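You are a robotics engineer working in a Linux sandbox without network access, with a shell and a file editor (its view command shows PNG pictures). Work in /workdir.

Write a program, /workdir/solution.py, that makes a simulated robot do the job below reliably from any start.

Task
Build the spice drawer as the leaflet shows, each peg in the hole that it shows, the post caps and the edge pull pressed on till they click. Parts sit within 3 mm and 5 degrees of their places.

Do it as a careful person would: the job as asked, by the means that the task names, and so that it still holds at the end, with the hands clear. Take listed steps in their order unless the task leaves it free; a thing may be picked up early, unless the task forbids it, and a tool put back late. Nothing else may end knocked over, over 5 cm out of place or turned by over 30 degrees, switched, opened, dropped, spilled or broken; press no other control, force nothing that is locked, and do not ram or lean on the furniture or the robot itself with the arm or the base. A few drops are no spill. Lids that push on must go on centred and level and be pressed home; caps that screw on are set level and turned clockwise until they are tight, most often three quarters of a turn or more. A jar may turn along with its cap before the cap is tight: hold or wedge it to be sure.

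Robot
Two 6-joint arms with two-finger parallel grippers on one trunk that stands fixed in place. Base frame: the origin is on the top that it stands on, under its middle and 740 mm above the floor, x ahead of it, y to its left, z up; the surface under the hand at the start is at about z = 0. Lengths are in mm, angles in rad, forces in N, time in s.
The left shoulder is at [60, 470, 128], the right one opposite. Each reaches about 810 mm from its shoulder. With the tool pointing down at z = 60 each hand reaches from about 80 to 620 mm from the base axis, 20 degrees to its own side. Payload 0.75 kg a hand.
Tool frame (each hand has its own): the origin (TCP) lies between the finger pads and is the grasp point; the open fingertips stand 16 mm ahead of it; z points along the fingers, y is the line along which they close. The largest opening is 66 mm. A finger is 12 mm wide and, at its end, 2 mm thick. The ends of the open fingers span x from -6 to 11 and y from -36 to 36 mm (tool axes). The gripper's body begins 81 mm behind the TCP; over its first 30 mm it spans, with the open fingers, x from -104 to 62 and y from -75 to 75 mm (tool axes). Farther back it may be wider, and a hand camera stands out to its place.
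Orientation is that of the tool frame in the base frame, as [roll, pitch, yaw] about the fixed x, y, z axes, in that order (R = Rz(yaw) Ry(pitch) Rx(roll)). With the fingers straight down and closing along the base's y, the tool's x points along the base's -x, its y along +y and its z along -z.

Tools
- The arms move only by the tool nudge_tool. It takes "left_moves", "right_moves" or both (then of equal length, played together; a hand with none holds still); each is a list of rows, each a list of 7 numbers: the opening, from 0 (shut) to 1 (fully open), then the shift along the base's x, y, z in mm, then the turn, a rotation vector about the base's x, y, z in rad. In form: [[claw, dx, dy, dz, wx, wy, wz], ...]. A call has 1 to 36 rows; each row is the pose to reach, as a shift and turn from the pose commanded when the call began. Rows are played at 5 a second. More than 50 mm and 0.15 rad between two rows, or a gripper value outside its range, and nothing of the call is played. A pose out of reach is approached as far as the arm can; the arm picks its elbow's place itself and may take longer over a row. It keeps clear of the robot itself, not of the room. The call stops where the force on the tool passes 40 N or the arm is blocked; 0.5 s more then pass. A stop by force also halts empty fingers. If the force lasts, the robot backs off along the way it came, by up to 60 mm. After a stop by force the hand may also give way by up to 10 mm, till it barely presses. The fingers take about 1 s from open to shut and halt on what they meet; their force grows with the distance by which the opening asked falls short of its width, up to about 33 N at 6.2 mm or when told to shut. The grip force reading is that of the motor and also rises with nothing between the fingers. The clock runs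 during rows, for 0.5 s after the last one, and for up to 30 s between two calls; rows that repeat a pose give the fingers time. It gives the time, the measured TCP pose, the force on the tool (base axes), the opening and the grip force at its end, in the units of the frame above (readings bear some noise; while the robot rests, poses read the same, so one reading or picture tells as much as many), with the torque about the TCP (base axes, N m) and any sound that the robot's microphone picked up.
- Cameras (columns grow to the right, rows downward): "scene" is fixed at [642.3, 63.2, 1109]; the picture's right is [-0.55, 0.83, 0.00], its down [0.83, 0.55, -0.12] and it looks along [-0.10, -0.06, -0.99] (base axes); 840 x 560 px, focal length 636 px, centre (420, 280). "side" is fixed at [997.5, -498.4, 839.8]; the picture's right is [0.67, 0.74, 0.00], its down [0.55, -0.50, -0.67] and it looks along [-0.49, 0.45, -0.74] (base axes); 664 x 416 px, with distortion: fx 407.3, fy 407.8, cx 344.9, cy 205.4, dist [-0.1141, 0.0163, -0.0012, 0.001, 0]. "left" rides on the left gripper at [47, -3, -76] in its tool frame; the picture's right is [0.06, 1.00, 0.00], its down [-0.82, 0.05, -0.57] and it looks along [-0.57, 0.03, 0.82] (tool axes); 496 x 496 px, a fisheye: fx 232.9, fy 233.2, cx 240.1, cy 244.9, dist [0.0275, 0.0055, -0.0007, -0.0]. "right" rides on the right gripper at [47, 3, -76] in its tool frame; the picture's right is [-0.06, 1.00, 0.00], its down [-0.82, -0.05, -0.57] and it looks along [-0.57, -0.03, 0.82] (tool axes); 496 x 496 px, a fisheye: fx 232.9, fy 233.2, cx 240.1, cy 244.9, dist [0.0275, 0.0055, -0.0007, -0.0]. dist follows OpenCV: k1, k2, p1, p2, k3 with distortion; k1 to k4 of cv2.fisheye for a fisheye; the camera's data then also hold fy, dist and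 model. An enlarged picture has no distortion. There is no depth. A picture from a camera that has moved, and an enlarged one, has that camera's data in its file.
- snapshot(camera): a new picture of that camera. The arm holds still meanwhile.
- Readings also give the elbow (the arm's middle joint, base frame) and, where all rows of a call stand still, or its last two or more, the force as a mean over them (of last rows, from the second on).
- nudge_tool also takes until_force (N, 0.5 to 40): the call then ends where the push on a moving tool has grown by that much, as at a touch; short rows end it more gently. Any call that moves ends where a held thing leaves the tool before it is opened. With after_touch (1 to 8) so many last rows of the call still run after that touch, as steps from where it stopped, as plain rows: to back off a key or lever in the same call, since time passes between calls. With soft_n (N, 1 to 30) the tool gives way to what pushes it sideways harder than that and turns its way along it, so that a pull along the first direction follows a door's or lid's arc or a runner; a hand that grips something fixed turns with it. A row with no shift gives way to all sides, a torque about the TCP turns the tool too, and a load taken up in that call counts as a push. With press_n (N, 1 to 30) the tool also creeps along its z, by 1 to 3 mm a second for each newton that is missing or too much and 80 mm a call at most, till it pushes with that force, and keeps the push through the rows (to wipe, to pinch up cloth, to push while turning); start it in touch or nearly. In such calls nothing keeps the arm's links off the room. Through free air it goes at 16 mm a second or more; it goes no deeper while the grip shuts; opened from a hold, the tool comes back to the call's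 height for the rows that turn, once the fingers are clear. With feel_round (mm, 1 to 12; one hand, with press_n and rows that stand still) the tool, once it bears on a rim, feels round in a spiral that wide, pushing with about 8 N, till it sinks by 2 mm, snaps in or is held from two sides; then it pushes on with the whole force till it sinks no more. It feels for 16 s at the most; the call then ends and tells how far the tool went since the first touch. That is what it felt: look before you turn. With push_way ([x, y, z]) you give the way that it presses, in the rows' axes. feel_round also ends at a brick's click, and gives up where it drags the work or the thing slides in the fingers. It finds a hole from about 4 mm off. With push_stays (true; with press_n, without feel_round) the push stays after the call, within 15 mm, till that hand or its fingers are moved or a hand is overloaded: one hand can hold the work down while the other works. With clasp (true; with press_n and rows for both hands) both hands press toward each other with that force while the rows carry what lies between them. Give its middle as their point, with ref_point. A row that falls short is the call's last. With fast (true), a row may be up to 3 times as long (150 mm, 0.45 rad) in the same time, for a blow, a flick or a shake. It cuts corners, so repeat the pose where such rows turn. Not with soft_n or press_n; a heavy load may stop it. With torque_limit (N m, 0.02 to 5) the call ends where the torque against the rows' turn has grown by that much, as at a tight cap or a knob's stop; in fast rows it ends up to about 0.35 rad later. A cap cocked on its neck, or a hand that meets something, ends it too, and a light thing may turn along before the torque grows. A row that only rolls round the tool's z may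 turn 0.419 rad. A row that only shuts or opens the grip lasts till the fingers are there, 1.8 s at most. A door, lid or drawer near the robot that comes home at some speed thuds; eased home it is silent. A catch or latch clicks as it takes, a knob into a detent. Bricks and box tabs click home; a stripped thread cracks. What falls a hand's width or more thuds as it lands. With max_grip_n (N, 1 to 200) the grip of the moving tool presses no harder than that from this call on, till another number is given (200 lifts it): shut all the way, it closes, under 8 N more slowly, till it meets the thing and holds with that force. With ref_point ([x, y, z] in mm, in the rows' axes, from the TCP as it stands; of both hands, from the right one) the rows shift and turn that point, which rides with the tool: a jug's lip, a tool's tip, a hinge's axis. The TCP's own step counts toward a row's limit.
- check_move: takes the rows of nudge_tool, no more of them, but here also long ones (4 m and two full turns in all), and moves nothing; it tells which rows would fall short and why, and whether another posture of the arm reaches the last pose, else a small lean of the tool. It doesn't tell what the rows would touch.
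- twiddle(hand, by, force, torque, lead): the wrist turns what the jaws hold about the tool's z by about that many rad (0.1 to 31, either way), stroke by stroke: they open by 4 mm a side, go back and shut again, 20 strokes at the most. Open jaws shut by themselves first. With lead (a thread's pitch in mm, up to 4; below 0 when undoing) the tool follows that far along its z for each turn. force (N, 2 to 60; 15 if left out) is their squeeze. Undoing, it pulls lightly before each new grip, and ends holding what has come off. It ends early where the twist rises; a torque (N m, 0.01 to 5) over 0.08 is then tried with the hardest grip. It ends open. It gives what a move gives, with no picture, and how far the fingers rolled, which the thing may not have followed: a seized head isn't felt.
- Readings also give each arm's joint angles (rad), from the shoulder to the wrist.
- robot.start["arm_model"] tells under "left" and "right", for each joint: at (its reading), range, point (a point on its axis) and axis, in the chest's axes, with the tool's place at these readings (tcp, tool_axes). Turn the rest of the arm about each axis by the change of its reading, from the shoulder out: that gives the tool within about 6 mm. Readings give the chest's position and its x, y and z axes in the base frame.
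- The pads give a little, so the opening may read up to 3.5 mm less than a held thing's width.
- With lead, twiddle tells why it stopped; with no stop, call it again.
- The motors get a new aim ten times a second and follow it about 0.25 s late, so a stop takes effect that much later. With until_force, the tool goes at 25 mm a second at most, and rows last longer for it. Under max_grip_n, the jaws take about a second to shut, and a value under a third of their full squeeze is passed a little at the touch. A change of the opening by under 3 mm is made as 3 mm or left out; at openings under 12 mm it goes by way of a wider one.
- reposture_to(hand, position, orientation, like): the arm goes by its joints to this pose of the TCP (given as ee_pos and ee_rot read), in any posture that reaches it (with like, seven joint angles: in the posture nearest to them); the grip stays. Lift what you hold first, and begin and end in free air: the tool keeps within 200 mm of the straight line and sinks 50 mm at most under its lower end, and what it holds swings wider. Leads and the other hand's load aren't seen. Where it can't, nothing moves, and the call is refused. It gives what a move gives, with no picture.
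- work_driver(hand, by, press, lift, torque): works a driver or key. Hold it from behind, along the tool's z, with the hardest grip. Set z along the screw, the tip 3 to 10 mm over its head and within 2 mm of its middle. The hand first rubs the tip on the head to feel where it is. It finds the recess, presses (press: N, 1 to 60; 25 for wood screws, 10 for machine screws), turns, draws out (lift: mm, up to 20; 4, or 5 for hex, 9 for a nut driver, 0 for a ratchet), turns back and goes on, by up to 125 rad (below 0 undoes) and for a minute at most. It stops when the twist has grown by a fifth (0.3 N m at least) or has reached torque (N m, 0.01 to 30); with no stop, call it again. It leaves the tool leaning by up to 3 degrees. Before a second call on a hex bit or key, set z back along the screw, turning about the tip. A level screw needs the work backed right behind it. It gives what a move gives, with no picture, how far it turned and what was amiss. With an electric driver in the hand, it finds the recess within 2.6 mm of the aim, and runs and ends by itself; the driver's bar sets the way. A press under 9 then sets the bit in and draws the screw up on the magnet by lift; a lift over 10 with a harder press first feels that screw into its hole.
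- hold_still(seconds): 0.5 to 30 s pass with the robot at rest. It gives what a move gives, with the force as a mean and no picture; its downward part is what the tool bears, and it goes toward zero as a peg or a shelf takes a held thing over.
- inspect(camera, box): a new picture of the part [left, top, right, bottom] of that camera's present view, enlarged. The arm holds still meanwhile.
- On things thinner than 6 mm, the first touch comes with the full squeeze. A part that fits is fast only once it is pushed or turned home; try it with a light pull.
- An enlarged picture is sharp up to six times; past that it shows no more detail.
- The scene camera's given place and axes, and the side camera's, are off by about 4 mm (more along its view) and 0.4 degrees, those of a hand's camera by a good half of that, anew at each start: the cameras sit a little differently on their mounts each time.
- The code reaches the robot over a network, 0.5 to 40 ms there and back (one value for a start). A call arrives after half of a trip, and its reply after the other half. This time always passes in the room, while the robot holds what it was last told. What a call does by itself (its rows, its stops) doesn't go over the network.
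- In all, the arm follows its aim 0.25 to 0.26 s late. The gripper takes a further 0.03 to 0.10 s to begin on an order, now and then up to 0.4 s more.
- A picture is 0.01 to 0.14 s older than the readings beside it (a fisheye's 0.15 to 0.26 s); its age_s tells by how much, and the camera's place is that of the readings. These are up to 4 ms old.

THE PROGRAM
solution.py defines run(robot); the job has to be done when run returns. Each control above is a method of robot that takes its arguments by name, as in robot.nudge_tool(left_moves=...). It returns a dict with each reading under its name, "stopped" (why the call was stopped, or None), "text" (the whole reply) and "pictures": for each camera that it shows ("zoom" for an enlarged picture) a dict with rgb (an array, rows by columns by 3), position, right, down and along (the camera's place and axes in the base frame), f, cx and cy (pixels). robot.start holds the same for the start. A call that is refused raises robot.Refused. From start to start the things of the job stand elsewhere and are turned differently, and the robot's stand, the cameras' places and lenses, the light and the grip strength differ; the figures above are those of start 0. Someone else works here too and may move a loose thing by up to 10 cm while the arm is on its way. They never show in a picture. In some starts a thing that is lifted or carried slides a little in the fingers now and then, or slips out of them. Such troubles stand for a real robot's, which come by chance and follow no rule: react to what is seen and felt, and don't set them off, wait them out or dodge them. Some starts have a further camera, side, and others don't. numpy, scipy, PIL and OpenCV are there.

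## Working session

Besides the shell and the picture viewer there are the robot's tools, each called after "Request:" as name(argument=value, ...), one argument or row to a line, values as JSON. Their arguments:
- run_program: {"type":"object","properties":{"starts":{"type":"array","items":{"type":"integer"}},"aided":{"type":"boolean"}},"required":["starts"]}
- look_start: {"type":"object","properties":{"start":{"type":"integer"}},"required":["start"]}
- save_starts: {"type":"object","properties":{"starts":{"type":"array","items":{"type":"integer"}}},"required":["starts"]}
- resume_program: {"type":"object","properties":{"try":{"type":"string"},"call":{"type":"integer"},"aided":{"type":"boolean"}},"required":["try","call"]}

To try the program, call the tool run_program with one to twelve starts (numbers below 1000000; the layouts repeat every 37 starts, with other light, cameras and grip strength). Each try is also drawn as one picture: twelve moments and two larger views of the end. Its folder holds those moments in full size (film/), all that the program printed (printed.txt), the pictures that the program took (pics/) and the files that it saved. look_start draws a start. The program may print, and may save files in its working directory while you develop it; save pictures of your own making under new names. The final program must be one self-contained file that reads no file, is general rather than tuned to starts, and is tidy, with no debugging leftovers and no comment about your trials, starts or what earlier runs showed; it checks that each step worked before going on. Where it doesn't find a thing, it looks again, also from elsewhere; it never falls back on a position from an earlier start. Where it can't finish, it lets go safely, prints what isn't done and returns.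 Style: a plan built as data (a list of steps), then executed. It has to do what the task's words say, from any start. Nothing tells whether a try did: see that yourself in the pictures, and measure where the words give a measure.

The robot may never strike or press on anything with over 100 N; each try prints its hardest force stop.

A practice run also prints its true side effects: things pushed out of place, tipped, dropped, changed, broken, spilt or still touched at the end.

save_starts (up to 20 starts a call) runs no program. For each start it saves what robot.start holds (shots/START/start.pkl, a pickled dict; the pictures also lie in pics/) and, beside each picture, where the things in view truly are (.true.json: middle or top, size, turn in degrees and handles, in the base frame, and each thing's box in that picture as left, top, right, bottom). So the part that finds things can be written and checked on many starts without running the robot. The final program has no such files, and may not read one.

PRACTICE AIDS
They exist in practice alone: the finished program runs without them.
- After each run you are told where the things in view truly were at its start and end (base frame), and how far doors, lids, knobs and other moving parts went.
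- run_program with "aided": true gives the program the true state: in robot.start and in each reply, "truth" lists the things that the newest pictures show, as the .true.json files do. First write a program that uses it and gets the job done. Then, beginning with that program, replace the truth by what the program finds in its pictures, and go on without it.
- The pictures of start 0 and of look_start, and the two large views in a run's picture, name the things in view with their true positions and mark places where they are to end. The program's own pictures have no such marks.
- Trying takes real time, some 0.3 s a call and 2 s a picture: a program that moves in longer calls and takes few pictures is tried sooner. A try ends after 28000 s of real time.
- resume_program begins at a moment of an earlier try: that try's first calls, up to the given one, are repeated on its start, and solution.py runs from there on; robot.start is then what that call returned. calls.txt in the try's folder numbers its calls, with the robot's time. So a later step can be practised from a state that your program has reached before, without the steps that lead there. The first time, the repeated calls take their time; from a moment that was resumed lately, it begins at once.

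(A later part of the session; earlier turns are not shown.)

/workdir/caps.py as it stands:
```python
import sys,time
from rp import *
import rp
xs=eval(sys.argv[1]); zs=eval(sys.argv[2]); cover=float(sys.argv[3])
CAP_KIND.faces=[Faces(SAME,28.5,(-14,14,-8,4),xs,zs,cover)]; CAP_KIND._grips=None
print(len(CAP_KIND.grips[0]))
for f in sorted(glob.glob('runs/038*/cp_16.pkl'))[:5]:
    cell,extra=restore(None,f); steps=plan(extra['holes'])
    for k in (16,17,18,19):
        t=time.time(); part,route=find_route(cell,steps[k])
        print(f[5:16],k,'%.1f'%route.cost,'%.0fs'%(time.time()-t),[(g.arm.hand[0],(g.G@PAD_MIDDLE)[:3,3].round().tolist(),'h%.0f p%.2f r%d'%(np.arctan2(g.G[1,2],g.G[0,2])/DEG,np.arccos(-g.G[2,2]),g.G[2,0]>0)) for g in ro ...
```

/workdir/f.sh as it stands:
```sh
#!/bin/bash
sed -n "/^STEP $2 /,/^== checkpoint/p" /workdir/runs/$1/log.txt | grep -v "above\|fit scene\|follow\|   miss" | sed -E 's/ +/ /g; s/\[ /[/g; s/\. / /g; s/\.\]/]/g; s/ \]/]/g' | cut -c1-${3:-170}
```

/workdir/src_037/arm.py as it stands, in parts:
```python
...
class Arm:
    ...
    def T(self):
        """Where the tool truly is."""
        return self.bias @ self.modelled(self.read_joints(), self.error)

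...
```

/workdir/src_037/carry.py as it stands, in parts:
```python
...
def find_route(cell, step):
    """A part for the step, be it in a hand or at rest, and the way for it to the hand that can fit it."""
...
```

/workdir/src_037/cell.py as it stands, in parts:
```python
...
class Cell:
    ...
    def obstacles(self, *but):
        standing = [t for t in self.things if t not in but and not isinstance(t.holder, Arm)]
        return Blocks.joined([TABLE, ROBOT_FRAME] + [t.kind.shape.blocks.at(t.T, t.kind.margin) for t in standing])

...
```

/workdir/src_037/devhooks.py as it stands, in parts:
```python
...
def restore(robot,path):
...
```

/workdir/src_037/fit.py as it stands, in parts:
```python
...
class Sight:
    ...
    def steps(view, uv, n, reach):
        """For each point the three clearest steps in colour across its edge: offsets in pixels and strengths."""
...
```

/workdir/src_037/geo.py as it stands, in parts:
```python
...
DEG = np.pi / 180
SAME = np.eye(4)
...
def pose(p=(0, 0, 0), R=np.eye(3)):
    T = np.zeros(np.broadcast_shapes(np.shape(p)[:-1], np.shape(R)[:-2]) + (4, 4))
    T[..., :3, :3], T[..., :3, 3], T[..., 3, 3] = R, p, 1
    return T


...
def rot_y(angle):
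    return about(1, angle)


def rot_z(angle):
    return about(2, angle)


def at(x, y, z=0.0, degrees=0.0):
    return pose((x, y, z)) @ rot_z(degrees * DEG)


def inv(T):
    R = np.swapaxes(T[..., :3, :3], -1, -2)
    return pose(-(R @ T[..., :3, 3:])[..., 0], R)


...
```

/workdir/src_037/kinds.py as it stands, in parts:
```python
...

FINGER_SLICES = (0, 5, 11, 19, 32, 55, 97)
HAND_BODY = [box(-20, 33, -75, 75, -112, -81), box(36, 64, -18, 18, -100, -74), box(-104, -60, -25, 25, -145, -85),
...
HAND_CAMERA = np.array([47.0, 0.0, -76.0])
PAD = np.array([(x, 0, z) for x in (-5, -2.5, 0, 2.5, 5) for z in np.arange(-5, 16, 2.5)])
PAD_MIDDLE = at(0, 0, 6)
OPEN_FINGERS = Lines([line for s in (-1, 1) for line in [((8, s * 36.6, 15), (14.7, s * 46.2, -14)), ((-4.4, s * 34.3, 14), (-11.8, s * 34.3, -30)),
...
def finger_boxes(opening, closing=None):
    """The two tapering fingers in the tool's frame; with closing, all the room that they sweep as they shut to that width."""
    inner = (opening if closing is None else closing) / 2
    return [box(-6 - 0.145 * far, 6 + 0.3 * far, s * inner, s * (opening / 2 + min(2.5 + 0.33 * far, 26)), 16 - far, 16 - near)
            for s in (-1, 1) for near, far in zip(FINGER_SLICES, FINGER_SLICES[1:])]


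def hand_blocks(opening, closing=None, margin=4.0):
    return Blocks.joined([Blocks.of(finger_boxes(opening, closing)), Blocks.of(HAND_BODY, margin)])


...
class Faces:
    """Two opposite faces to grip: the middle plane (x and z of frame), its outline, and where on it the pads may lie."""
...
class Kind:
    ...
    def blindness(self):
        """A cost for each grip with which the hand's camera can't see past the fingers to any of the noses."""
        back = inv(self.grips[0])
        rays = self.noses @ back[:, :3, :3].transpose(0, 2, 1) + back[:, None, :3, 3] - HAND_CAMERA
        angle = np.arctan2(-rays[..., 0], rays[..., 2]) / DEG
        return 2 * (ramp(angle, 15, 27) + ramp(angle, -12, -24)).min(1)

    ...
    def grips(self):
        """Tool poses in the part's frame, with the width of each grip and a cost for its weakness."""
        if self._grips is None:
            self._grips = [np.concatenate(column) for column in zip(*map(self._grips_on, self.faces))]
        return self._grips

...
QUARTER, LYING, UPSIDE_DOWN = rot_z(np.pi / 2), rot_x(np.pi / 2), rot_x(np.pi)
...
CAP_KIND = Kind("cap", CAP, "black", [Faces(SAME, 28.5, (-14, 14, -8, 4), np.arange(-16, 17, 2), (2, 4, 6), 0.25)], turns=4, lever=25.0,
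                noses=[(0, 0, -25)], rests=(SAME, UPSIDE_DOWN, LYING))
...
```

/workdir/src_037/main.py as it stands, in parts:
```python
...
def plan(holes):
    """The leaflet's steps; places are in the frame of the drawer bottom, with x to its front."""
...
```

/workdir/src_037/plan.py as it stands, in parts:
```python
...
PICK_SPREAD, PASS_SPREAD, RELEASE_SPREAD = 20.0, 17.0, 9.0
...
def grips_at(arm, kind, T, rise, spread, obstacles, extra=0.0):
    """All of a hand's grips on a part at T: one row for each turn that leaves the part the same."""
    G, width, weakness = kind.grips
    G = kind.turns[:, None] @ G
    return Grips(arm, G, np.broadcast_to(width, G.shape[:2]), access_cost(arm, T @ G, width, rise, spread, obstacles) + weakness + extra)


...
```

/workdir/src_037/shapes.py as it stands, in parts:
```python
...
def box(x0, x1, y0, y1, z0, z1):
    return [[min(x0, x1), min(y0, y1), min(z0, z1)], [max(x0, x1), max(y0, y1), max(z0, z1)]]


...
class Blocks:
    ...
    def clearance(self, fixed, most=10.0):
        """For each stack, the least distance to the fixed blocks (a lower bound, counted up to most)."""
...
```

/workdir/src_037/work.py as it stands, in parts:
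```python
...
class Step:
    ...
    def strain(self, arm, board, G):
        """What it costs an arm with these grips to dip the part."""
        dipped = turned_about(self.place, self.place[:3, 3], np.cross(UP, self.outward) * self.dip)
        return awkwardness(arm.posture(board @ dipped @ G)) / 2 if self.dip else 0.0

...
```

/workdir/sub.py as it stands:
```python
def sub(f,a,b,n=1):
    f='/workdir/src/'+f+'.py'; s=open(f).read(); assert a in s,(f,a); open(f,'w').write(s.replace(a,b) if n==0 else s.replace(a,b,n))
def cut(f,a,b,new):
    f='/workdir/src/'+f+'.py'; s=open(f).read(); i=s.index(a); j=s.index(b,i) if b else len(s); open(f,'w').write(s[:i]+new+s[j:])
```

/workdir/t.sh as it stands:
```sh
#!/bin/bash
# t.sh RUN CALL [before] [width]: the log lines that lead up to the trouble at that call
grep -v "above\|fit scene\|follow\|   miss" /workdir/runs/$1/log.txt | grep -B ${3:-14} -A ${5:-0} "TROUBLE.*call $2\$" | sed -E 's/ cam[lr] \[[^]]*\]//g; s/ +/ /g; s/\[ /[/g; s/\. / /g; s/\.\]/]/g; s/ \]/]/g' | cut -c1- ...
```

```bash
cd /workdir && for r in 53 54 57 60 62; do for k in 16 17 18 19 20; do ./f.sh 038_start$r $k 220 | grep "route\|TROUBLE" | sed "s/^/$r $k/; s/array//g"; done; done | cut -c1-200; grep -h "stopped in row" runs/038_start57/log.txt | sed 's/.*stopped in/stopped in/' | head -3
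```

```text
53 16 route 7.7 [543.5 247.2 27.1] [('l', ([-12.8, 0 , 11.9]), 'h-0 p0.13 r0'), ('r', ([21.9, 0 , 2.8]), 'h180 p1.44 r0')]
53 16TROUBLE the fingers didn't close on the cap call 1437
53 16 route 8.0 [543.2 191.7 27.1] [('l', ([-13.6, 0 , 11.8]), 'h-0 p0.26 r1'), ('r', ([21.2, 0 , 5]), 'h180 p1.05 r0')]
53 17 route 4.7 [544.6 138.2 27.1] [('l', ([0 , 12.8, 9.7]), 'h-90 p0.92 r0')]
53 18 route 7.1 [543.8 301 27.1] [('l', ([0 , 14.8, 9.7]), 'h-90 p0.92 r0')]
53 19TROUBLE there is no way to get a cap to its place call 1661
53 19TROUBLE there is no way to get a cap to its place call 1707
53 19TROUBLE there is no way to get a cap to its place call 1718
53 19TROUBLE there is no way to get a cap to its place call 1729
53 19TROUBLE there is no way to get a cap to its place call 1740
53 19TROUBLE there is no way to get a cap to its place call 1751
54 16 route 7.9 [536.4 354 27.1] [('l', ([-0 , -12.8, 11.9]), 'h90 p0.13 r0'), ('r', ([0., 20., 2]), 'h-90 p1.57 r0')]
54 17 route 4.1 [536.1 300 27.1] [('l', ([0 , 4.8, 9.7]), 'h-90 p0.92 r0')]
54 18 route 5.5 [536.2 245.8 27.1] [('l', ([0 , 14.8, 9.7]), 'h-90 p0.92 r0')]
54 18TROUBLE the cap isn't where it was call 1801
54 18 route 5.3 [566.3 319.4 28.1] [('l', ([0 , 14.8, 9.7]), 'h-90 p0.92 r0')]
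54 18TROUBLE the cap didn't slip over its seat call 1847
54 18 route 2.2 [291.8 500.8 304.1] [('l', ([-0.6, 14.8, 9.5]), 'h-89 p0.89 r0')]
54 19 route 3.8 [536.4 191.2 27.1] [('l', ([4.4, -0 , 11.8]), 'h-0 p0.26 r0')]
54 20TROUBLE there is no way to get a edge pull to its place call 1990
54 20 route 6.6 [601.5 272.5 36.2] [('l', ([9.1, 12.8, 5.7]), 'h-90 p0.92 r0'), ('r', ([9.1, -35.7, 4.8]), 'h90 p0.65 r1')]
54 20TROUBLE the edge pull slipped out of the fingers call 2062
54 20TROUBLE the edge pull wasn't found call 2102
54 20TROUBLE the edge pull wasn't found call 2137
54 20TROUBLE the edge pull wasn't found call 2172
54 20TROUBLE the edge pull wasn't found call 2207
57 16 route 8.2 [546.7 198 27.1] [('l', ([-13.6, 0 , 11.8]), 'h-0 p0.26 r0'), ('r', ([21.8, -0 , 3.6]), 'h180 p1.31 r0')]
57 17TROUBLE there is no way to get a cap to its place call 1543
57 17TROUBLE the arms met something as they slid the drawer call 1607
57 17 route 17.6 [546.7 252.1 27.1] [('l', ([-12.8, 0 , 11.9]), 'h-0 p0.13 r0'), ('r', ([17.5, 0 , 4.3]), 'h180 p1.18 r1'), ('l', ([-20.8, 0 , 5.7]), 'h0 p0.92 r0')]
57 18 route 9.4 [546.3 142.7 27.1] [('l', ([0 , 16.8, 9.7]), 'h-90 p0.92 r0'), ('r', ([-0 , -20.2, 6.2]), 'h90 p0.79 r0')]
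57 19 route 3.8 [546.6 306.2 27.1] [('l', ([4.4, 0 , 11.8]), 'h0 p0.26 r0')]
57 20 route 10.6 [612.1 225 36.2] [('l', ([9.1, 29.2, 3]), 'h-90 p1.05 r0'), ('r', ([9.1, -35.7, 4.8]), 'h90 p0.65 r1')]
57 20TROUBLE the edge pull slipped out of the fingers call 1889
57 20TROUBLE the edge pull wasn't found call 1974
57 20TROUBLE the arms met something as they slid the drawer call 2063
57 20TROUBLE there is no way to get a edge pull to its place call 2099
57 20TROUBLE there is no way to get a edge pull to its place call 2109
57 20TROUBLE there is no way to get a edge pull to its place call 2119
60 16 route 8.1 [548.2 195.1 27.1] [('l', ([0 , 14.3, 11.5]), 'h-90 p0.39 r1'), ('r', ([-0 , -20.8, 5.7]), 'h90 p0.92 r0')]
60 16TROUBLE the fingers didn't close on the cap call 1753
60 16 route 6.1 [433.4 -17 194.7] [('l', ([0 , 14.3, 9.5]), 'h-90 p0.38 r1'), ('r', ([-0 , -20.8, 5.7]), 'h90 p0.92 r0')]
60 17 route 4.7 [549.6 301.8 27.1] [('l', ([0 , 10.2, 10.2]), 'h-90 p0.79 r0')]
60 18 route 3.9 [550.2 355.3 27.1] [('l', ([0 , 4.2, 10.2]), 'h-90 p0.79 r0')]
60 19 route 3.8 [547 248.1 27.1] [('l', ([4.4, -0 , 11.8]), 'h-0 p0.26 r0')]
60 20 route 5.5 [612.5 275.2 36.2] [('l', ([9.1, 12.8, 5.7]), 'h-90 p0.92 r0'), ('r', ([9.1, -35.7, 4.8]), 'h90 p0.65 r1')]
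60 20TROUBLE the edge pull slipped out of the fingers call 2050
60 20TROUBLE there is no way to get a edge pull to its place call 2071
60 20TROUBLE there is no way to get a edge pull to its place call 2081
60 20TROUBLE there is no way to get a edge pull to its place call 2091
60 20TROUBLE there is no way to get a edge pull to its place call 2101
60 20TROUBLE there is no way to get a edge pull to its place call 2111
62 16 route 7.6 [503.5 312.7 27.1] [('l', ([-0 , -12.8, 11.9]), 'h90 p0.13 r0'), ('r', ([0 , 21.9, 2.8]), 'h-90 p1.44 r0')]
62 16TROUBLE the fingers didn't close on the cap call 1959
62 16 route 7.7 [506.1 258.2 27.1] [('l', ([-0 , -12.8, 11.9]), 'h90 p0.13 r0'), ('r', ([0 , 21.9, 2.8]), 'h-90 p1.44 r0')]
62 17 route 4.2 [505.8 204.2 27.1] [('l', ([0 , 6.8, 9.7]), 'h-90 p0.92 r0')]
62 18 route 6.7 [505.5 150.4 27.1] [('l', ([0 , 14.8, 9.7]), 'h-90 p0.92 r0')]
62 18TROUBLE the cap didn't slip over its seat call 2126
62 18 route 3.5 [296.5 506.8 304] [('l', ([-0.6, 12 , 8.8]), 'h-90 p0.91 r0')]
62 18TROUBLE the cap didn't slip over its seat call 2159
62 18 route 3.6 [295.5 507.3 304.7] [('l', ([-0.9, 10.6, 8.5]), 'h-90 p0.92 r0')]
62 19TROUBLE there is no way to get a cap to its place call 2213
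62 19TROUBLE there is no way to get a cap to its place call 2224
62 19TROUBLE there is no way to get a cap to its place call 2235
62 19TROUBLE there is no way to get a cap to its place call 2246
62 19TROUBLE there is no way to get a cap to its place call 2257
62 19TROUBLE there is no way to get a cap to its place call 2268
stopped in row 4 (left hand): the arm was blocked (hand on something outside); the commanded pose is now the measured one']
stopped in row 5 (left hand): the arm was blocked (hand on something outside); the commanded pose is now the measured one']
stopped in row 7 (left hand): the arm was blocked (hand on something outside); the commanded pose is now the measured one']
```

```bash
cd /workdir && cat > e1.py <<'E'
from sub import *
sub('kinds','FINGER_SLICES = (0, 5, 11, 19, 32, 55, 97)','FINGER_SLICES = (0, 4, 9, 15, 22, 31, 43, 62, 97)')
E
./py e1.py; ./py caps.py "(-6,-4,-2,0,2,4,6)" "(-2,1,4,5.5)" 0.25 | cut -c1-220
```

```text
2688
038_start53 16 inf 5s []
038_start53 17 4.4 2s [('l', [0.0, 6.0, 6.0], 'h-90 p0.92 r0')]
038_start53 18 7.2 3s [('l', [0.0, 6.0, 6.0], 'h-90 p0.92 r0')]
038_start53 19 3.8 2s [('l', [0.0, 0.0, 5.0], 'h-90 p0.65 r0')]
038_start54 16 inf 5s []
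038_start54 17 3.8 2s [('l', [0.0, 0.0, 6.0], 'h-90 p0.92 r0')]
038_start54 18 5.4 2s [('l', [0.0, 6.0, 6.0], 'h-90 p0.92 r0')]
038_start54 19 3.8 2s [('l', [0.0, 0.0, 5.0], 'h-90 p0.65 r0')]
038_start57 16 inf 5s []
038_start57 17 inf 3s []
038_start57 18 inf 6s []
038_start57 19 3.8 2s [('l', [0.0, 0.0, 6.0], 'h-90 p0.92 r0')]
038_start60 16 inf 5s []
038_start60 17 4.8 2s [('l', [0.0, 4.0, 5.0], 'h-90 p0.79 r0')]
038_start60 18 3.7 2s [('l', [0.0, 0.0, 6.0], 'h-90 p0.92 r0')]
038_start60 19 3.8 2s [('l', [0.0, 0.0, 6.0], 'h-90 p1.05 r0')]
038_start62 16 inf 5s []
038_start62 17 3.8 2s [('l', [0.0, 2.0, 6.0], 'h-90 p0.92 r0')]
038_start62 18 6.7 3s [('l', [0.0, 6.0, 6.0], 'h-90 p0.92 r0')]
038_start62 19 3.9 2s [('l', [0.0, 0.0, 5.0], 'h-90 p0.65 r0')]
```

```bash
cd /workdir && cat > caps2.py <<'E'
import sys,time
from rp import *
CAP_KIND.faces=[Faces(SAME,28.5,(-14,14,-8,4),(-6,-4,-2,0,2,4,6),(-2,1,4,5.5),0.25)]; CAP_KIND._grips=None
kind=CAP_KIND
def show(G): return (G@PAD_MIDDLE)[:3,3].round().tolist(),'h%.0f p%.2f r%d'%(np.arctan2(G[1,2],G[0,2])/DEG,np.arccos(-G[2,2]),G[2,0]>0)
G,w,c=kind.grips
# geometric room for a few pairs
def pick(x,z,a,roll): return pose((x,0,z))@rot_y(np.pi-a)@rot_z(roll)@inv(PAD_MIDDLE)
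giving,taking=hand_blocks(28.5+9,28.5,3.),hand_blocks(28.5+17,28.5,3.)
for a in (0,15,30,45):
  for b in (45,60,75,90,105,135):
    best=(-99,)
    for x1,x2,r1,r2,z1,z2 in itertools.product((-4,-2,0,2,4),(-6,0,6),(0,np.pi),(0,np.pi),(4,5.5),(-2,1,4)):
        A,B=pick(x1,z1,a*DEG,r1),QUARTER@pick(x2,z2,b*DEG,r2); T=inv(A)@B
        r=taking.at(np.array([T,T@at(0,0,-30),at(0,0,30)@T])).clearance(giving).min()
        best=max(best,(round(r,1),x1,x2,r1>0,r2>0,z1,z2))
    print(a,b,best)
cell,extra=restore(None,'runs/038_start54/cp_16.pkl'); steps=plan(extra['holes']); st=steps[16]; arm=cell.arms[1]
e=grips_at(arm,kind,cell.board.T@st.release,st.rise,RELEASE_SPREAD,cell.obstacles(),kind.blindness()); e.cost+=st.strain(arm,cell.board.T,e.G)
p=np.arccos(-G[:,2,2]).round(2); m=e.cost.min(0)
print([(a,round(m[p==a].min(),1)) for a in np.unique(p) if np.isfinite(m[p==a].min())])
E
./py caps2.py
```

```text
0 45 (np.float64(-31.6), 4, 6, True, True, 5.5, 4)
0 60 (np.float64(-21.0), 4, 0, True, True, 5.5, -2)
0 75 (np.float64(-2.0), 4, 0, False, True, 5.5, 1)
0 90 (np.float64(3.1), 2, 6, False, False, 5.5, -2)
0 105 (np.float64(4.1), 2, 0, False, False, 5.5, -2)
0 135 (np.float64(4.7), 2, 0, False, False, 5.5, -2)
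15 45 (np.float64(-26.1), -4, 6, False, False, 5.5, 1)
15 60 (np.float64(-17.5), -4, 0, False, True, 5.5, 1)
15 75 (np.float64(-1.4), 4, -6, True, True, 5.5, -2)
15 90 (np.float64(3.3), 0, -6, True, False, 5.5, -2)
15 105 (np.float64(3.8), 0, 6, True, False, 5.5, -2)
15 135 (np.float64(5.4), -2, 0, True, False, 5.5, -2)
30 45 (np.float64(-28.4), 4, -6, True, False, 5.5, 1)
30 60 (np.float64(-12.0), -4, -6, True, False, 4, 1)
30 75 (np.float64(-6.2), 4, -6, True, True, 5.5, -2)
30 90 (np.float64(1.0), 2, 0, True, False, 5.5, -2)
30 105 (np.float64(3.0), 0, 0, True, False, 5.5, -2)
30 135 (np.float64(5.0), -2, 0, True, False, 5.5, -2)
45 45 (np.float64(-28.9), 4, -6, True, False, 5.5, 4)
45 60 (np.float64(-14.6), 4, -6, True, False, 5.5, 4)
45 75 (np.float64(-6.6), 4, -6, True, False, 5.5, -2)
45 90 (np.float64(-1.9), 4, 0, True, False, 5.5, -2)
45 105 (np.float64(1.2), 0, 0, True, False, 5.5, -2)
45 135 (np.float64(4.5), 0, 0, True, False, 5.5, -2)
[(np.float64(0.26), np.float64(3.6)), (np.float64(0.39), np.float64(2.0)), (np.float64(0.52), np.float64(1.6)), (np.float64(0.65), np.float64(1.4)), (np.float64(0.79), np.float64(1.4)), (np.float64(0.92), np.float64(1.4)), (np.float64(1.05), np.float64(1.5)), (np.float64(1.18), np.float64(1.6)), (np.float64(1.31), np.float64(1.8)), (np.float64(1.44), np.float64(2.0)), (np.float64(1.57), np.float64(2.3))]
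```

```bash
cd /workdir && ./t.sh 038_start53 1437 6 230; ./t.sh 038_start62 1959 6 230;  ./t.sh 038_start60 1753 8 230; for r in 53 54 57 60 62; do for k in 16 17 18 19; do ./f.sh 038_start$r $k 220 | grep "route\|closed\|hand [lr] [lr].*cap" | sed "s/^/$r $k/; s/array//g; s/drawer.* cap/cap/; s/cam.*//" | awk '/route/{n=0} /hand/{n++; if(n>1) next} {print}'; done; done | cut -c1-150
```

```text
== checkpoint 16 call 1423 robot time 2132.4 real 3458 cpu 516
STEP 16 the cap at (108, -128) on the drawer bottom
 route 7.7 [543.5 247.2 27.1] [('l', array([-12.8, 0 , 11.9]), 'h-0 p0.13 r0'), ('r', array([21.9, 0 , 2.8]), 'h180 p1.44 r0')]
 #277 hand l drawer 0.67/37 cap 0.81/210 [0.4 -0.1 -0.1 -0 -0 0.4]
 #278 hand l drawer 0.78/14 cap 0.74/205 [-0.1 -0.4 -0.1 0 -0 -0.2]
 closed l 0.0 off [-1.3 -0.4 -1.9 0.1 -0.3 -0] F 24.2
TROUBLE the fingers didn't close on the cap call 1437
== checkpoint 16 call 1945 robot time 2766.5 real 4115 cpu 574
STEP 16 the cap at (108, -128) on the drawer bottom
 route 7.6 [503.5 312.7 27.1] [('l', array([-0 , -12.8, 11.9]), 'h90 p0.13 r0'), ('r', array([0 , 21.9, 2.8]), 'h-90 p1.44 r0')]
 #359 hand l cap 0.81/246 [0.2 -0.4 -0.2 -0.6 -0 -0.1]
 #360 hand l cap 0.83/197 [0.4 0.1 -0.1 0 -0 -0.1]
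 closed l 0.0 off [1.1 -1.1 -2.1 0.1 0.3 -0.1] F 25.7
TROUBLE the fingers didn't close on the cap call 1959
STEP 16 the cap at (108, -128) on the drawer bottom
 route 8.1 [548.2 195.1 27.1] [('l', array([0 , 14.3, 11.5]), 'h-90 p0.39 r1'), ('r', array([-0 , -20.8, 5.7]), 'h90 p0.92 r0')]
 #339 hand l drawer 0.75/181 cap 0.78/207 [-1.5 -0.2 -0.1 0.1 -0 -0.4]
 #340 hand l drawer 0.74/170 cap 0.81/227 [-0.1 0 -0.1 -0.1 -0 0.4]
 closed l 27.6 off [0.3 -0.6 -0.2 -0.2 -0.2 -0] F 33.2
 #341 hand r cap 0.78/210 [-6.3 -0.6 6 -0.1 1.1 -0.2]
 #342 hand r cap 0.81/194 [-0.4 -0.2 -0.4 -0 -0.2 -0]
 closed r 0.0 off [-0.4 0.3 -0.6 0 0.2 -0.4] F 25.9
TROUBLE the fingers didn't close on the cap call 1753
53 16 route 7.7 [543.5 247.2 27.1] [('l', ([-12.8, 0 , 11.9]), 'h-0 p0.13 r0'), ('r', ([21.9, 0 , 2.8]), 'h180 p1.44 r0')]
53 16 closed l 0.0 off [-1.3 -0.4 -1.9 0.1 -0.3 -0] F 24.2
53 16 route 8.0 [543.2 191.7 27.1] [('l', ([-13.6, 0 , 11.8]), 'h-0 p0.26 r1'), ('r', ([21.2, 0 , 5]), 'h180 p1.05 r0')]
53 16 closed l 27.5 off [-0.1 0.3 -1.5 0 0 -0.2] F 32.6
53 16 closed r 27.5 off [-0.4 -0.4 -1.5 0 0.1 -0] F 33.5
53 16 #295 hand r l cap 0.73/332 [-0.1 -0.4 -0.6 0.2 0 0.3] 
53 17 route 4.7 [544.6 138.2 27.1] [('l', ([0 , 12.8, 9.7]), 'h-90 p0.92 r0')]
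53 17 closed l 27.5 off [-0.1 -0.6 -0.6 0.1 0.3 0.2] F 32.6
53 17 #303 hand l r cap 0.75/336 [-1.3 0.1 0.3 0.2 0.3 -0.1] 
53 18 route 7.1 [543.8 301 27.1] [('l', ([0 , 14.8, 9.7]), 'h-90 p0.92 r0')]
53 18 closed l 27.7 off [0.1 0.3 -0.6 0.1 0.1 0.1] F 32.6
53 18 #311 hand l r cap 0.73/448 [2.9 0.5 0.3 0 1.2 0] 
54 16 route 7.9 [536.4 354 27.1] [('l', ([-0 , -12.8, 11.9]), 'h90 p0.13 r0'), ('r', ([0., 20., 2]), 'h-90 p1.57 r0')]
54 16 closed l 27.8 off [0.5 0.1 -1.8 -0 -0.1 0] F 32.6
54 16 closed r 27.8 off [0.8 -0.5 -1.1 -0.1 0 0.1] F 33.4
54 16 #324 hand r l cap 0.78/400 [0.7 -0 0.6 0.2 0.1 0.5] 
54 17 route 4.1 [536.1 300 27.1] [('l', ([0 , 4.8, 9.7]), 'h-90 p0.92 r0')]
54 17 closed l 27.4 off [0.2 0.8 -0.6 -0.2 0.3 0.1] F 33.3
54 17 #332 hand l r cap 0.67/345 [-0.2 -0 0.4 0.4 -0.3 -0.3] 
54 18 route 5.5 [536.2 245.8 27.1] [('l', ([0 , 14.8, 9.7]), 'h-90 p0.92 r0')]
54 18 route 5.3 [566.3 319.4 28.1] [('l', ([0 , 14.8, 9.7]), 'h-90 p0.92 r0')]
54 18 closed l 27.8 off [0 -0.1 -0.7 -0 0.3 -0.1] F 33.2
54 18 #353 hand l r cap 0.71/496 [1.5 0.4 -0.1 -0.3 -1.8 0.1] 
54 18 route 2.2 [291.8 500.8 304.1] [('l', ([-0.6, 14.8, 9.5]), 'h-89 p0.89 r0')]
54 18 #362 hand l r cap 0.67/462 [-0.3 0.4 0.1 -0.3 2.3 0.2] 
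54 19 route 3.8 [536.4 191.2 27.1] [('l', ([4.4, -0 , 11.8]), 'h-0 p0.26 r0')]
54 19 closed l 27.4 off [1.2 -0.2 -0.1 -0.1 0.1 0] F 32.8
54 19 #370 hand l r cap 0.73/484 [0.6 0.2 2 -0.4 -0.2 -0.3] 
57 16 route 8.2 [546.7 198 27.1] [('l', ([-13.6, 0 , 11.8]), 'h-0 p0.26 r0'), ('r', ([21.8, -0 , 3.6]), 'h180 p1.31 r0')]
57 16 closed l 27.5 off [-1.8 0.2 -1.7 -0 -0.1 0.1] F 33.1
57 16 closed r 27.5 off [2.8 0.3 1.8 -0.3 0.3 0.2] F 32.8
57 16 #280 hand r l cap 0.79/403 [-2.9 -0 0.3 -0.2 3.2 0.4] 
57 17 route 17.6 [546.7 252.1 27.1] [('l', ([-12.8, 0 , 11.9]), 'h-0 p0.13 r0'), ('r', ([17.5, 0 , 4.3]), 'h180 p1.18 r1'), ('l', ([-20.8, 0 , 5.7]), 
57 17 closed l 27.5 off [-0.9 -1.4 -2.1 0 -0 -0.2] F 32.8
57 17 closed r 27.5 off [1.2 -0.5 -0.5 -0.1 0.3 -0.2] F 33.0
57 17 closed l 27.5 off [-0.2 0.9 0.2 -0.1 0.2 0.2] F 33.1
57 17 #348 hand l r cap 0.82/376 [-3.1 0.2 0.1 -0.2 0 -0.3] 
57 18 route 9.4 [546.3 142.7 27.1] [('l', ([0 , 16.8, 9.7]), 'h-90 p0.92 r0'), ('r', ([-0 , -20.2, 6.2]), 'h90 p0.79 r0')]
57 18 closed l 27.7 off [-0.9 -0.7 0 -0.1 0.2 0.1] F 32.7
57 18 closed r 27.7 off [1.6 -0.1 -0.6 -0.1 0.2 -0.2] F 32.9
57 18 #358 hand r l cap 0.73/501 [-1 -0.1 0.2 0 0.4 0.3] 
57 19 route 3.8 [546.6 306.2 27.1] [('l', ([4.4, 0 , 11.8]), 'h0 p0.26 r0')]
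57 19 closed l 27.5 off [1.7 0.1 -0 0 0.4 0] F 33.1
57 19 #366 hand l r cap 0.74/462 [-0.2 -0.1 0.5 -0 0.7 -0] 
60 16 route 8.1 [548.2 195.1 27.1] [('l', ([0 , 14.3, 11.5]), 'h-90 p0.39 r1'), ('r', ([-0 , -20.8, 5.7]), 'h90 p0.92 r0')]
60 16 closed l 27.6 off [0.3 -0.6 -0.2 -0.2 -0.2 -0] F 33.2
60 16 closed r 0.0 off [-0.4 0.3 -0.6 0 0.2 -0.4] F 25.9
60 16 #350 hand l r cap 0.69/441 [0.4 0 1.7 0.4 0.8 0.3]
60 16 route 6.1 [433.4 -17 194.7] [('l', ([0 , 14.3, 9.5]), 'h-90 p0.38 r1'), ('r', ([-0 , -20.8, 5.7]), 'h90 p0.92 r0')]
60 16 closed r 27.6 off [-0.3 -0.2 0 -0.1 0.1 -0.1] F 33.3
60 16 #353 hand r l cap 0.72/312 [-0 -0.4 -0.3 0 0.1 0.1] 
60 17 route 4.7 [549.6 301.8 27.1] [('l', ([0 , 10.2, 10.2]), 'h-90 p0.79 r0')]
60 17 closed l 27.6 off [-0.7 -0.5 -0.2 0.3 0 0.2] F 32.8
60 17 #361 hand l r cap 0.72/375 [-1.2 0 0 -0.2 -0.3 -0.3] 
60 18 route 3.9 [550.2 355.3 27.1] [('l', ([0 , 4.2, 10.2]), 'h-90 p0.79 r0')]
60 18 closed l 27.6 off [-0.3 -0 -0.3 0.2 0.2 -0] F 32.8
60 18 #369 hand l r cap 0.69/493 [-1.7 0 0.5 -0 0.6 0.1] 
60 19 route 3.8 [547 248.1 27.1] [('l', ([4.4, -0 , 11.8]), 'h-0 p0.26 r0')]
60 19 closed l 27.6 off [0.8 -0.5 -0.3 -0.1 0.1 0] F 32.8
60 19 #377 hand l r cap 0.74/522 [0.8 -0.1 -0.1 0.3 -0.4 -0.1] 
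62 16 route 7.6 [503.5 312.7 27.1] [('l', ([-0 , -12.8, 11.9]), 'h90 p0.13 r0'), ('r', ([0 , 21.9, 2.8]), 'h-90 p1.44 r0')]
62 16 closed l 0.0 off [1.1 -1.1 -2.1 0.1 0.3 -0.1] F 25.7
62 16 route 7.7 [506.1 258.2 27.1] [('l', ([-0 , -12.8, 11.9]), 'h90 p0.13 r0'), ('r', ([0 , 21.9, 2.8]), 'h-90 p1.44 r0')]
62 16 closed l 27.8 off [0.8 -1.1 -1.1 0.4 0.2 -0.1] F 32.7
62 16 closed r 27.8 off [-0.1 -0.5 -1.2 0.5 0.1 -0] F 33.0
62 16 #376 hand r l cap 0.80/463 [-1.1 -0.2 -0.7 0.1 -0.6 -0.4] 
62 17 route 4.2 [505.8 204.2 27.1] [('l', ([0 , 6.8, 9.7]), 'h-90 p0.92 r0')]
62 17 closed l 27.4 off [0.8 -1.2 -0.7 0.1 0 -0.2] F 32.8
62 17 #384 hand l r cap 0.66/352 [-1.5 -0.1 0.7 0 -1 0.1] 
62 18 route 6.7 [505.5 150.4 27.1] [('l', ([0 , 14.8, 9.7]), 'h-90 p0.92 r0')]
62 18 closed l 27.8 off [1 -0.1 -1.3 -0 0.1 -0.2] F 32.4
62 18 #392 hand l r cap 0.75/473 [-1.2 0.4 1 -0.6 0.1 0.3] 
62 18 route 3.5 [296.5 506.8 304] [('l', ([-0.6, 12 , 8.8]), 'h-90 p0.91 r0')]
62 18 #401 hand l r cap 0.74/445 [-1.6 0.1 0.2 -0.3 0.7 0.1] 
62 18 route 3.6 [295.5 507.3 304.7] [('l', ([-0.9, 10.6, 8.5]), 'h-90 p0.92 r0')]
62 18 #410 hand l r cap 0.71/481 [0.4 -0.1 0 0.5 -0.4 0] 
```

```bash
cd /workdir && cat > caps.py <<'E'
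import sys,time
from rp import *
if len(sys.argv)>1: CAP_KIND.faces=[Faces(SAME,28.5,(-14,14,-8,4),*a) for a in eval(sys.argv[1])]; CAP_KIND._grips=None
print(len(CAP_KIND.grips[0]))
for f in sorted(glob.glob('runs/038*/cp_16.pkl'))[:5]:
    cell,extra=restore(None,f); steps=plan(extra['holes'])
    for k in (16,17,18):
        t=time.time(); part,route=find_route(cell,steps[k])
        print(f[5:16],k,'%.1f'%route.cost,'%.0fs'%(time.time()-t),*[(g.arm.hand[0],(g.G@PAD_MIDDLE)[:3,3].round().tolist(),'h%.0f p%.2f r%d'%(np.arctan2(g.G[1,2],g.G[0,2])/DEG,np.arccos(-g.G[2,2]),g.G[2,0]>0)) for g in route.grips],flush=True)
E
./py caps.py "[((-8,-4,0,4,8),(5.5,),0.25),((-12,-6,0,6,12),(1,),0.45)]" | cut -c1-220
```

```text
798
038_start53 16 inf 4s
038_start53 17 4.4 1s ('l', [0.0, 8.0, 6.0], 'h-90 p0.92 r0')
038_start53 18 7.0 1s ('l', [0.0, 8.0, 6.0], 'h-90 p0.92 r0')
038_start54 16 inf 4s
038_start54 17 3.8 1s ('l', [0.0, 0.0, 6.0], 'h-90 p0.92 r0')
038_start54 18 5.3 1s ('l', [0.0, 8.0, 6.0], 'h-90 p0.92 r0')
038_start57 16 inf 4s
038_start57 17 inf 1s
038_start57 18 inf 3s
038_start60 16 inf 4s
038_start60 17 4.8 1s ('l', [0.0, 4.0, 5.0], 'h-90 p0.79 r0')
038_start60 18 3.7 1s ('l', [0.0, 0.0, 6.0], 'h-90 p0.92 r0')
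038_start62 16 inf 4s
038_start62 17 3.9 1s ('l', [0.0, 4.0, 6.0], 'h-90 p0.92 r0')
038_start62 18 6.5 2s ('l', [0.0, 8.0, 6.0], 'h-90 p0.92 r0')
```

```bash
cd /workdir && cat > e1.py <<'E'
from sub import *
sub('kinds','''PAD = np.array([(x, 0, z) for x in (-5, -2.5, 0, 2.5, 5) for z in np.arange(-5, 16, 2.5)])
PAD_MIDDLE = at(0, 0, 6)''','''PAD = np.array([(x, 0, z) for x in np.arange(-3, 8, 2.5) for z in np.arange(-5, 16, 2.5)])
PAD_MIDDLE = at(2, 0, 6)''')
sub('kinds','box(-6 - 0.145 * far, 6 + 0.3 * far,','box(-4.2 - 0.168 * far, 7.6 + 0.24 * far,')
sub('kinds','FINGER_SLICES = (0, 4, 9, 15, 22, 31, 43, 62, 97)','FINGER_SLICES = (0, 5, 11, 18, 28, 42, 62, 97)')
E
./py e1.py; sed -i 's/for a in (0,15,30,45)/for a in (0,15,30)/; s/(45,60,75,90,105,135)/(75,82.5,90,105,135)/; s/^cell,extra.*/sys.exit()/' caps2.py; sed -i 's/best=max(best,(round(r,1),x1,x2,r1>0,r2>0,z1,z2))/best=max(best,(float(round(r,1)),x1,x2,r1>0,r2>0,z1,z2)) if z2>0 and x1==0 else best/' caps2.py; ./py caps2.py;  ./py caps.py "[((-8,-4,0,4,8),(5.5,),0.25),((-12,-6,0,6,12),(1,),0.45)]" | cut -c1-220
```

```text
0 75 (-1.4, 0, 0, True, True, 5.5, 1)
0 82.5 (1.0, 0, -6, True, False, 5.5, 1)
0 90 (1.9, 0, 6, True, True, 5.5, 1)
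0 105 (4.3, 0, 0, True, False, 5.5, 1)
0 135 (4.3, 0, 6, True, True, 5.5, 1)
15 75 (-4.4, 0, -6, True, True, 5.5, 1)
15 82.5 (-0.3, 0, -6, True, False, 5.5, 1)
15 90 (0.6, 0, 0, True, False, 5.5, 1)
15 105 (1.9, 0, 0, True, False, 5.5, 1)
15 135 (5.0, 0, 0, True, False, 5.5, 1)
30 75 (-8.8, 0, 0, False, False, 5.5, 1)
30 82.5 (-4.2, 0, -6, True, False, 5.5, 1)
30 90 (-2.9, 0, -6, True, False, 5.5, 1)
30 105 (-0.4, 0, 6, True, False, 5.5, 1)
30 135 (3.4, 0, 0, True, False, 5.5, 1)
798
038_start53 16 inf 4s
038_start53 17 4.4 1s ('l', [0.0, 8.0, 6.0], 'h-90 p0.92 r0')
038_start53 18 7.1 2s ('l', [0.0, 8.0, 6.0], 'h-90 p0.92 r0')
038_start54 16 inf 4s
038_start54 17 3.7 1s ('l', [0.0, 0.0, 6.0], 'h-90 p0.92 r0')
038_start54 18 5.3 1s ('l', [0.0, 8.0, 6.0], 'h-90 p0.92 r0')
038_start57 16 inf 4s
038_start57 17 inf 1s
038_start57 18 inf 4s
038_start60 16 inf 4s
038_start60 17 4.6 1s ('l', [0.0, 0.0, 6.0], 'h-90 p0.92 r0')
038_start60 18 3.6 1s ('l', [0.0, 0.0, 6.0], 'h-90 p0.92 r0')
038_start62 16 inf 5s
038_start62 17 3.8 1s ('l', [0.0, 4.0, 6.0], 'h-90 p0.92 r0')
038_start62 18 6.7 2s ('l', [0.0, 8.0, 6.0], 'h-90 p0.92 r0')
```

```bash
cd /workdir && ./py caps.py "[((-9,-6,-3,0,3,6,9),(5.5,),0.25),((-14,-12,12,14),(1,),0.33)]" | cut -c1-220
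```

```text
876
038_start53 16 8.5 5s ('l', [-9.0, 0.0, 6.0], 'h-0 p0.13 r1') ('r', [14.0, -0.0, 1.0], 'h180 p1.31 r0')
038_start53 17 4.4 1s ('l', [0.0, 6.0, 6.0], 'h-90 p0.92 r0')
038_start53 18 7.1 4s ('l', [0.0, 9.0, 6.0], 'h-90 p0.92 r0')
038_start54 16 8.4 5s ('l', [-0.0, -9.0, 6.0], 'h90 p0.13 r1') ('r', [0.0, 14.0, 1.0], 'h-90 p1.31 r0')
038_start54 17 3.7 1s ('l', [0.0, 3.0, 6.0], 'h-90 p0.92 r0')
038_start54 18 5.4 3s ('l', [0.0, 9.0, 6.0], 'h-90 p0.92 r0')
038_start57 16 8.8 5s ('l', [-9.0, 0.0, 6.0], 'h0 p0.13 r1') ('r', [14.0, 0.0, 1.0], 'h180 p1.31 r0')
038_start57 17 inf 1s
038_start57 18 8.9 4s ('l', [0.0, 9.0, 5.0], 'h-90 p1.05 r0') ('r', [-0.0, -14.0, 1.0], 'h90 p0.65 r0')
038_start60 16 8.8 5s ('l', [0.0, 9.0, 5.0], 'h-90 p1.05 r0') ('r', [-0.0, -14.0, 1.0], 'h90 p0.79 r0')
038_start60 17 4.6 1s ('l', [0.0, 0.0, 6.0], 'h-90 p0.92 r0')
038_start60 18 3.6 1s ('l', [0.0, 0.0, 6.0], 'h-90 p0.92 r0')
038_start62 16 8.4 5s ('l', [-0.0, -9.0, 6.0], 'h90 p0.13 r1') ('r', [0.0, 14.0, 1.0], 'h-90 p1.31 r0')
038_start62 17 3.7 1s ('l', [0.0, 3.0, 6.0], 'h-90 p0.92 r0')
038_start62 18 6.7 5s ('l', [0.0, 9.0, 6.0], 'h-90 p0.92 r0')
```

```bash
cd /workdir && ./t.sh 038_start62 2126 14 130; ./t.sh 038_start62 2159 13 130;  ./t.sh 038_start54 1847 13 130; ./t.sh 038_start54 1801 6 200;  ./f.sh 038_start60 18 130 | grep -v "^ #"
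```

```text
 closed l 27.8 off [1 -0.1 -1.3 -0 0.1 -0.2] F 32.4
 watch 3.6 [111.2 -108.5 67.2] y [1 -0.1 0]
 #392 hand l r drawer 0.80/51 cap 0.75/473 [-1.2 0.4 1 -0.6 0.1 0.3]
 look [-0.3 0.5 50.1] tilt [1.1 0.9 -0] F [-1.7 4.4 0.1] call 2113
 #393 hand l r drawer 0.79/95 cap 0.75/549 [0.2 0.2 -0 0.1 -0.4 -0.2]
 look [2.4 -1.7 23.2] tilt [3.5 -3.5 -0.1] F [0.6 1.1 0.9] call 2118
 near [-2.6 -6.2 15.6] tilt [6.7 -7.1 0.3] F [-2.9 4.5 -0.6] call 2119
 down [-3 -4.3 9.5] tilt [7.3 -7.2 0.1] F [4 -7.1 0.1] call 2120
 drawn [2.6 1.1 10.5] tilt [6.8 -7.1 -0.1] F [-0.2 -7 0.2] call 2121
 level [3.2 2.6 7.5] tilt [-1.4 1.3 0.2] F [0.7 -7.5 -0.8] call 2122
 back [2.2 0.6 7] tilt [-0.1 -0.1 0.2] F [-3.2 4.8 0.3] call 2123
 drawn [3.4 2.2 6.5] tilt [7 -6.4 0.2] F [-9 6.6 0] call 2124
 level [4 3.2 6.1] tilt [-1.3 1.3 0.4] F [-2.9 -5.9 -0.6] call 2125
 back [0.8 0.3 5.9] tilt [-0.1 -0.2 0.1] F [-4.2 5.5 1] call 2126
TROUBLE the cap didn't slip over its seat call 2126
 watch 3.8 [116.5 -119 33.3] y [1 -0.1 0]
 #401 hand l r drawer 0.86/49 cap 0.74/445 [-1.6 0.1 0.2 -0.3 0.7 0.1]
 look [2.7 1.3 48.9] tilt [0.8 0.3 0.2] F [-1.5 4.3 0] call 2146
 #402 hand l r drawer 0.84/55 cap 0.72/548 [0.2 0.2 0 0 -0.2 0]
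 look [2.7 -0.6 23.7] tilt [3.8 -3.5 0] F [2.2 -2.4 0.8] call 2151
 near [-2.2 -4.4 15.7] tilt [6.8 -7.2 0.3] F [-3.4 5.7 -0.1] call 2152
 down [-3.3 -6.2 13] tilt [6.2 -7 0.1] F [0 1.3 7.4] call 2153
 drawn [2.5 0.7 13.2] tilt [6.4 -6.9 0] F [1.4 -8.9 2.3] call 2154
 level [2.5 2.2 7.2] tilt [-1.4 1.3 0.2] F [0.7 -9.8 -0.7] call 2155
 back [0.8 -0.8 7.8] tilt [-0.2 -0.3 0.2] F [0.9 0.4 0.9] call 2156
 drawn [2.1 2.1 7.7] tilt [6.7 -5.6 0.2] F [-8.3 4.7 1.1] call 2157
 level [3.4 2.3 7.7] tilt [-1.1 1.3 0.3] F [-2 -6.8 -0.8] call 2158
 back [2.1 -1.6 7.4] tilt [-0.2 -0.4 0.2] F [1.8 -1.7 1.3] call 2159
TROUBLE the cap didn't slip over its seat call 2159
 watch 3.4 [115.8 -122.1 34.6] y [1 -0.1 -0]
 #353 hand l r drawer 0.81/50 cap 0.71/496 [1.5 0.4 -0.1 -0.3 -1.8 0.1]
 look [-4 -2.3 49.4] tilt [-1.1 0 -0.8] F [1.9 -3.5 0] call 1834
 #354 hand l r drawer 0.88/59 cap 0.68/573 [-0.8 0.1 0.1 -0.6 -0.1 -0.1]
 look [-0.7 3.2 19.9] tilt [3 -3.1 0.5] F [-1 2.4 0] call 1839
 near [-3.7 -3.4 13.8] tilt [6.9 -7.1 0.1] F [-2.3 6.2 -0.6] call 1840
 down [-3.1 -4.1 8.4] tilt [6.9 -7.2 0.2] F [1 -0.8 4.4] call 1841
 drawn [2.5 2.2 8.3] tilt [7 -6.7 0.3] F [-0.7 -6.7 -0.5] call 1842
 level [2.9 2.7 11.1] tilt [-1.5 1 0.1] F [1 -7.1 0.2] call 1843
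 back [-0.5 1.6 7.2] tilt [-0 -0.1 -0.1] F [-2.4 5 -0.7] call 1844
 drawn [3.3 3.3 11.7] tilt [6.5 -6.8 0.5] F [-6.5 0.7 -1.2] call 1845
 level [3.6 3.5 9.9] tilt [-1.8 1.4 0.5] F [0.6 -10.3 0.7] call 1846
 back [-0.2 1.3 7.7] tilt [0 -0.1 0.1] F [-3.2 3.9 -1.7] call 1847
TROUBLE the cap didn't slip over its seat call 1847
 seat cap 0.70/406 [-0 0.4 1.4 -0 0.4 1.8]
== checkpoint 18 call 1792 robot time 2678.8 real 4217 cpu 590
STEP 18 the cap at (-108, -128) on the drawer bottom
 route 5.5 [536.2 245.8 27.1] [('l', array([0 , 14.8, 9.7]), 'h-90 p0.92 r0')]
 #338 hand l drawer 0.54/218 cap 0.80/178 [-0.2 -2.7 0 -0.2 -0 -0.7]
 #339 hand l drawer 0.63/130 cap 0.13/195 [0.5 -2.2 0.1 -0.3 0 0.4]
TROUBLE the cap isn't where it was call 1801
STEP 18 the cap at (-108, -128) on the drawer bottom
 route 3.9 [550.2 355.3 27.1] [('l', array([0 , 4.2, 10.2]), 'h-90 p0.79 r0')]
 closed l 27.6 off [-0.3 -0 -0.3 0.2 0.2 -0] F 32.8
 watch 4.6 [82.1 -148.7 36.1] y [0.9 -0.4 -0]
 look [-0 1.5 50.2] tilt [1 -0.3 0.2] F [-0.2 0.6 0.4] call 1898
 look [-1.4 2 18.5] tilt [3 -3.2 -0.3] F [0.4 -2.1 0.6] call 1903
 near [-3.9 -3.7 16.4] tilt [7 -7.3 -0.1] F [3.2 -3.1 0] call 1904
 down [-4.5 -2.7 9.1] tilt [7.1 -7.2 -0] F [1.2 0.9 5.3] call 1905
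 drawn [1.8 1 9.9] tilt [6.7 -7 0.4] F [-5.7 4.2 2.5] call 1906
 level [2.8 3.2 6.6] tilt [-1.1 1.3 -0] F [-6.6 3.2 0.9] call 1907
 back [0.3 1.6 3.1] tilt [0.2 0.1 0.2] F [2.3 -3.6 -0.4] call 1908
 force 4 [0.2 1 3] tilt [-0.2 -0.1 0.2] F [1.7 -1.3 5.8] call 1909
 force 8 [-0.2 0.9 2.9] tilt [0 -0.1 0.2] F [1.4 -1.3 4.9] call 1910
 force 12 [0.5 0.3 2.9] tilt [0 0.2 -0.1] F [-0.6 2.1 11.7] call 1911
 force 16 [0.3 0.4 2.6] tilt [-0.2 0.5 0.2] F [2.2 -0.3 16.1] call 1912
 force 20 [0.5 1.3 1.8] tilt [0.1 0.3 0.2] F [2 -0.9 17.1] call 1913
 force 24 [0.4 1.2 1.8] tilt [0.1 0.4 0.2] F [2 0.5 21.2] call 1914
 force 28 [0.3 1 1.7] tilt [0.1 0.5 0] F [1.2 2.9 25.2] call 1915
 force 32 [0.3 1 1.6] tilt [0.1 0.6 -0.1] F [1.1 1.6 30.1] call 1916
 look [0 0.2 1.2] tilt [0.1 1.1 -0.8] F [1.7 -1.2 0.1] call 1921
 seat cap 0.75/513 [-0.2 0.3 1 0.2 1.1 -1.1]
== checkpoint 19 call 1930 robot time 2883.2 real 4718 cpu 698
```

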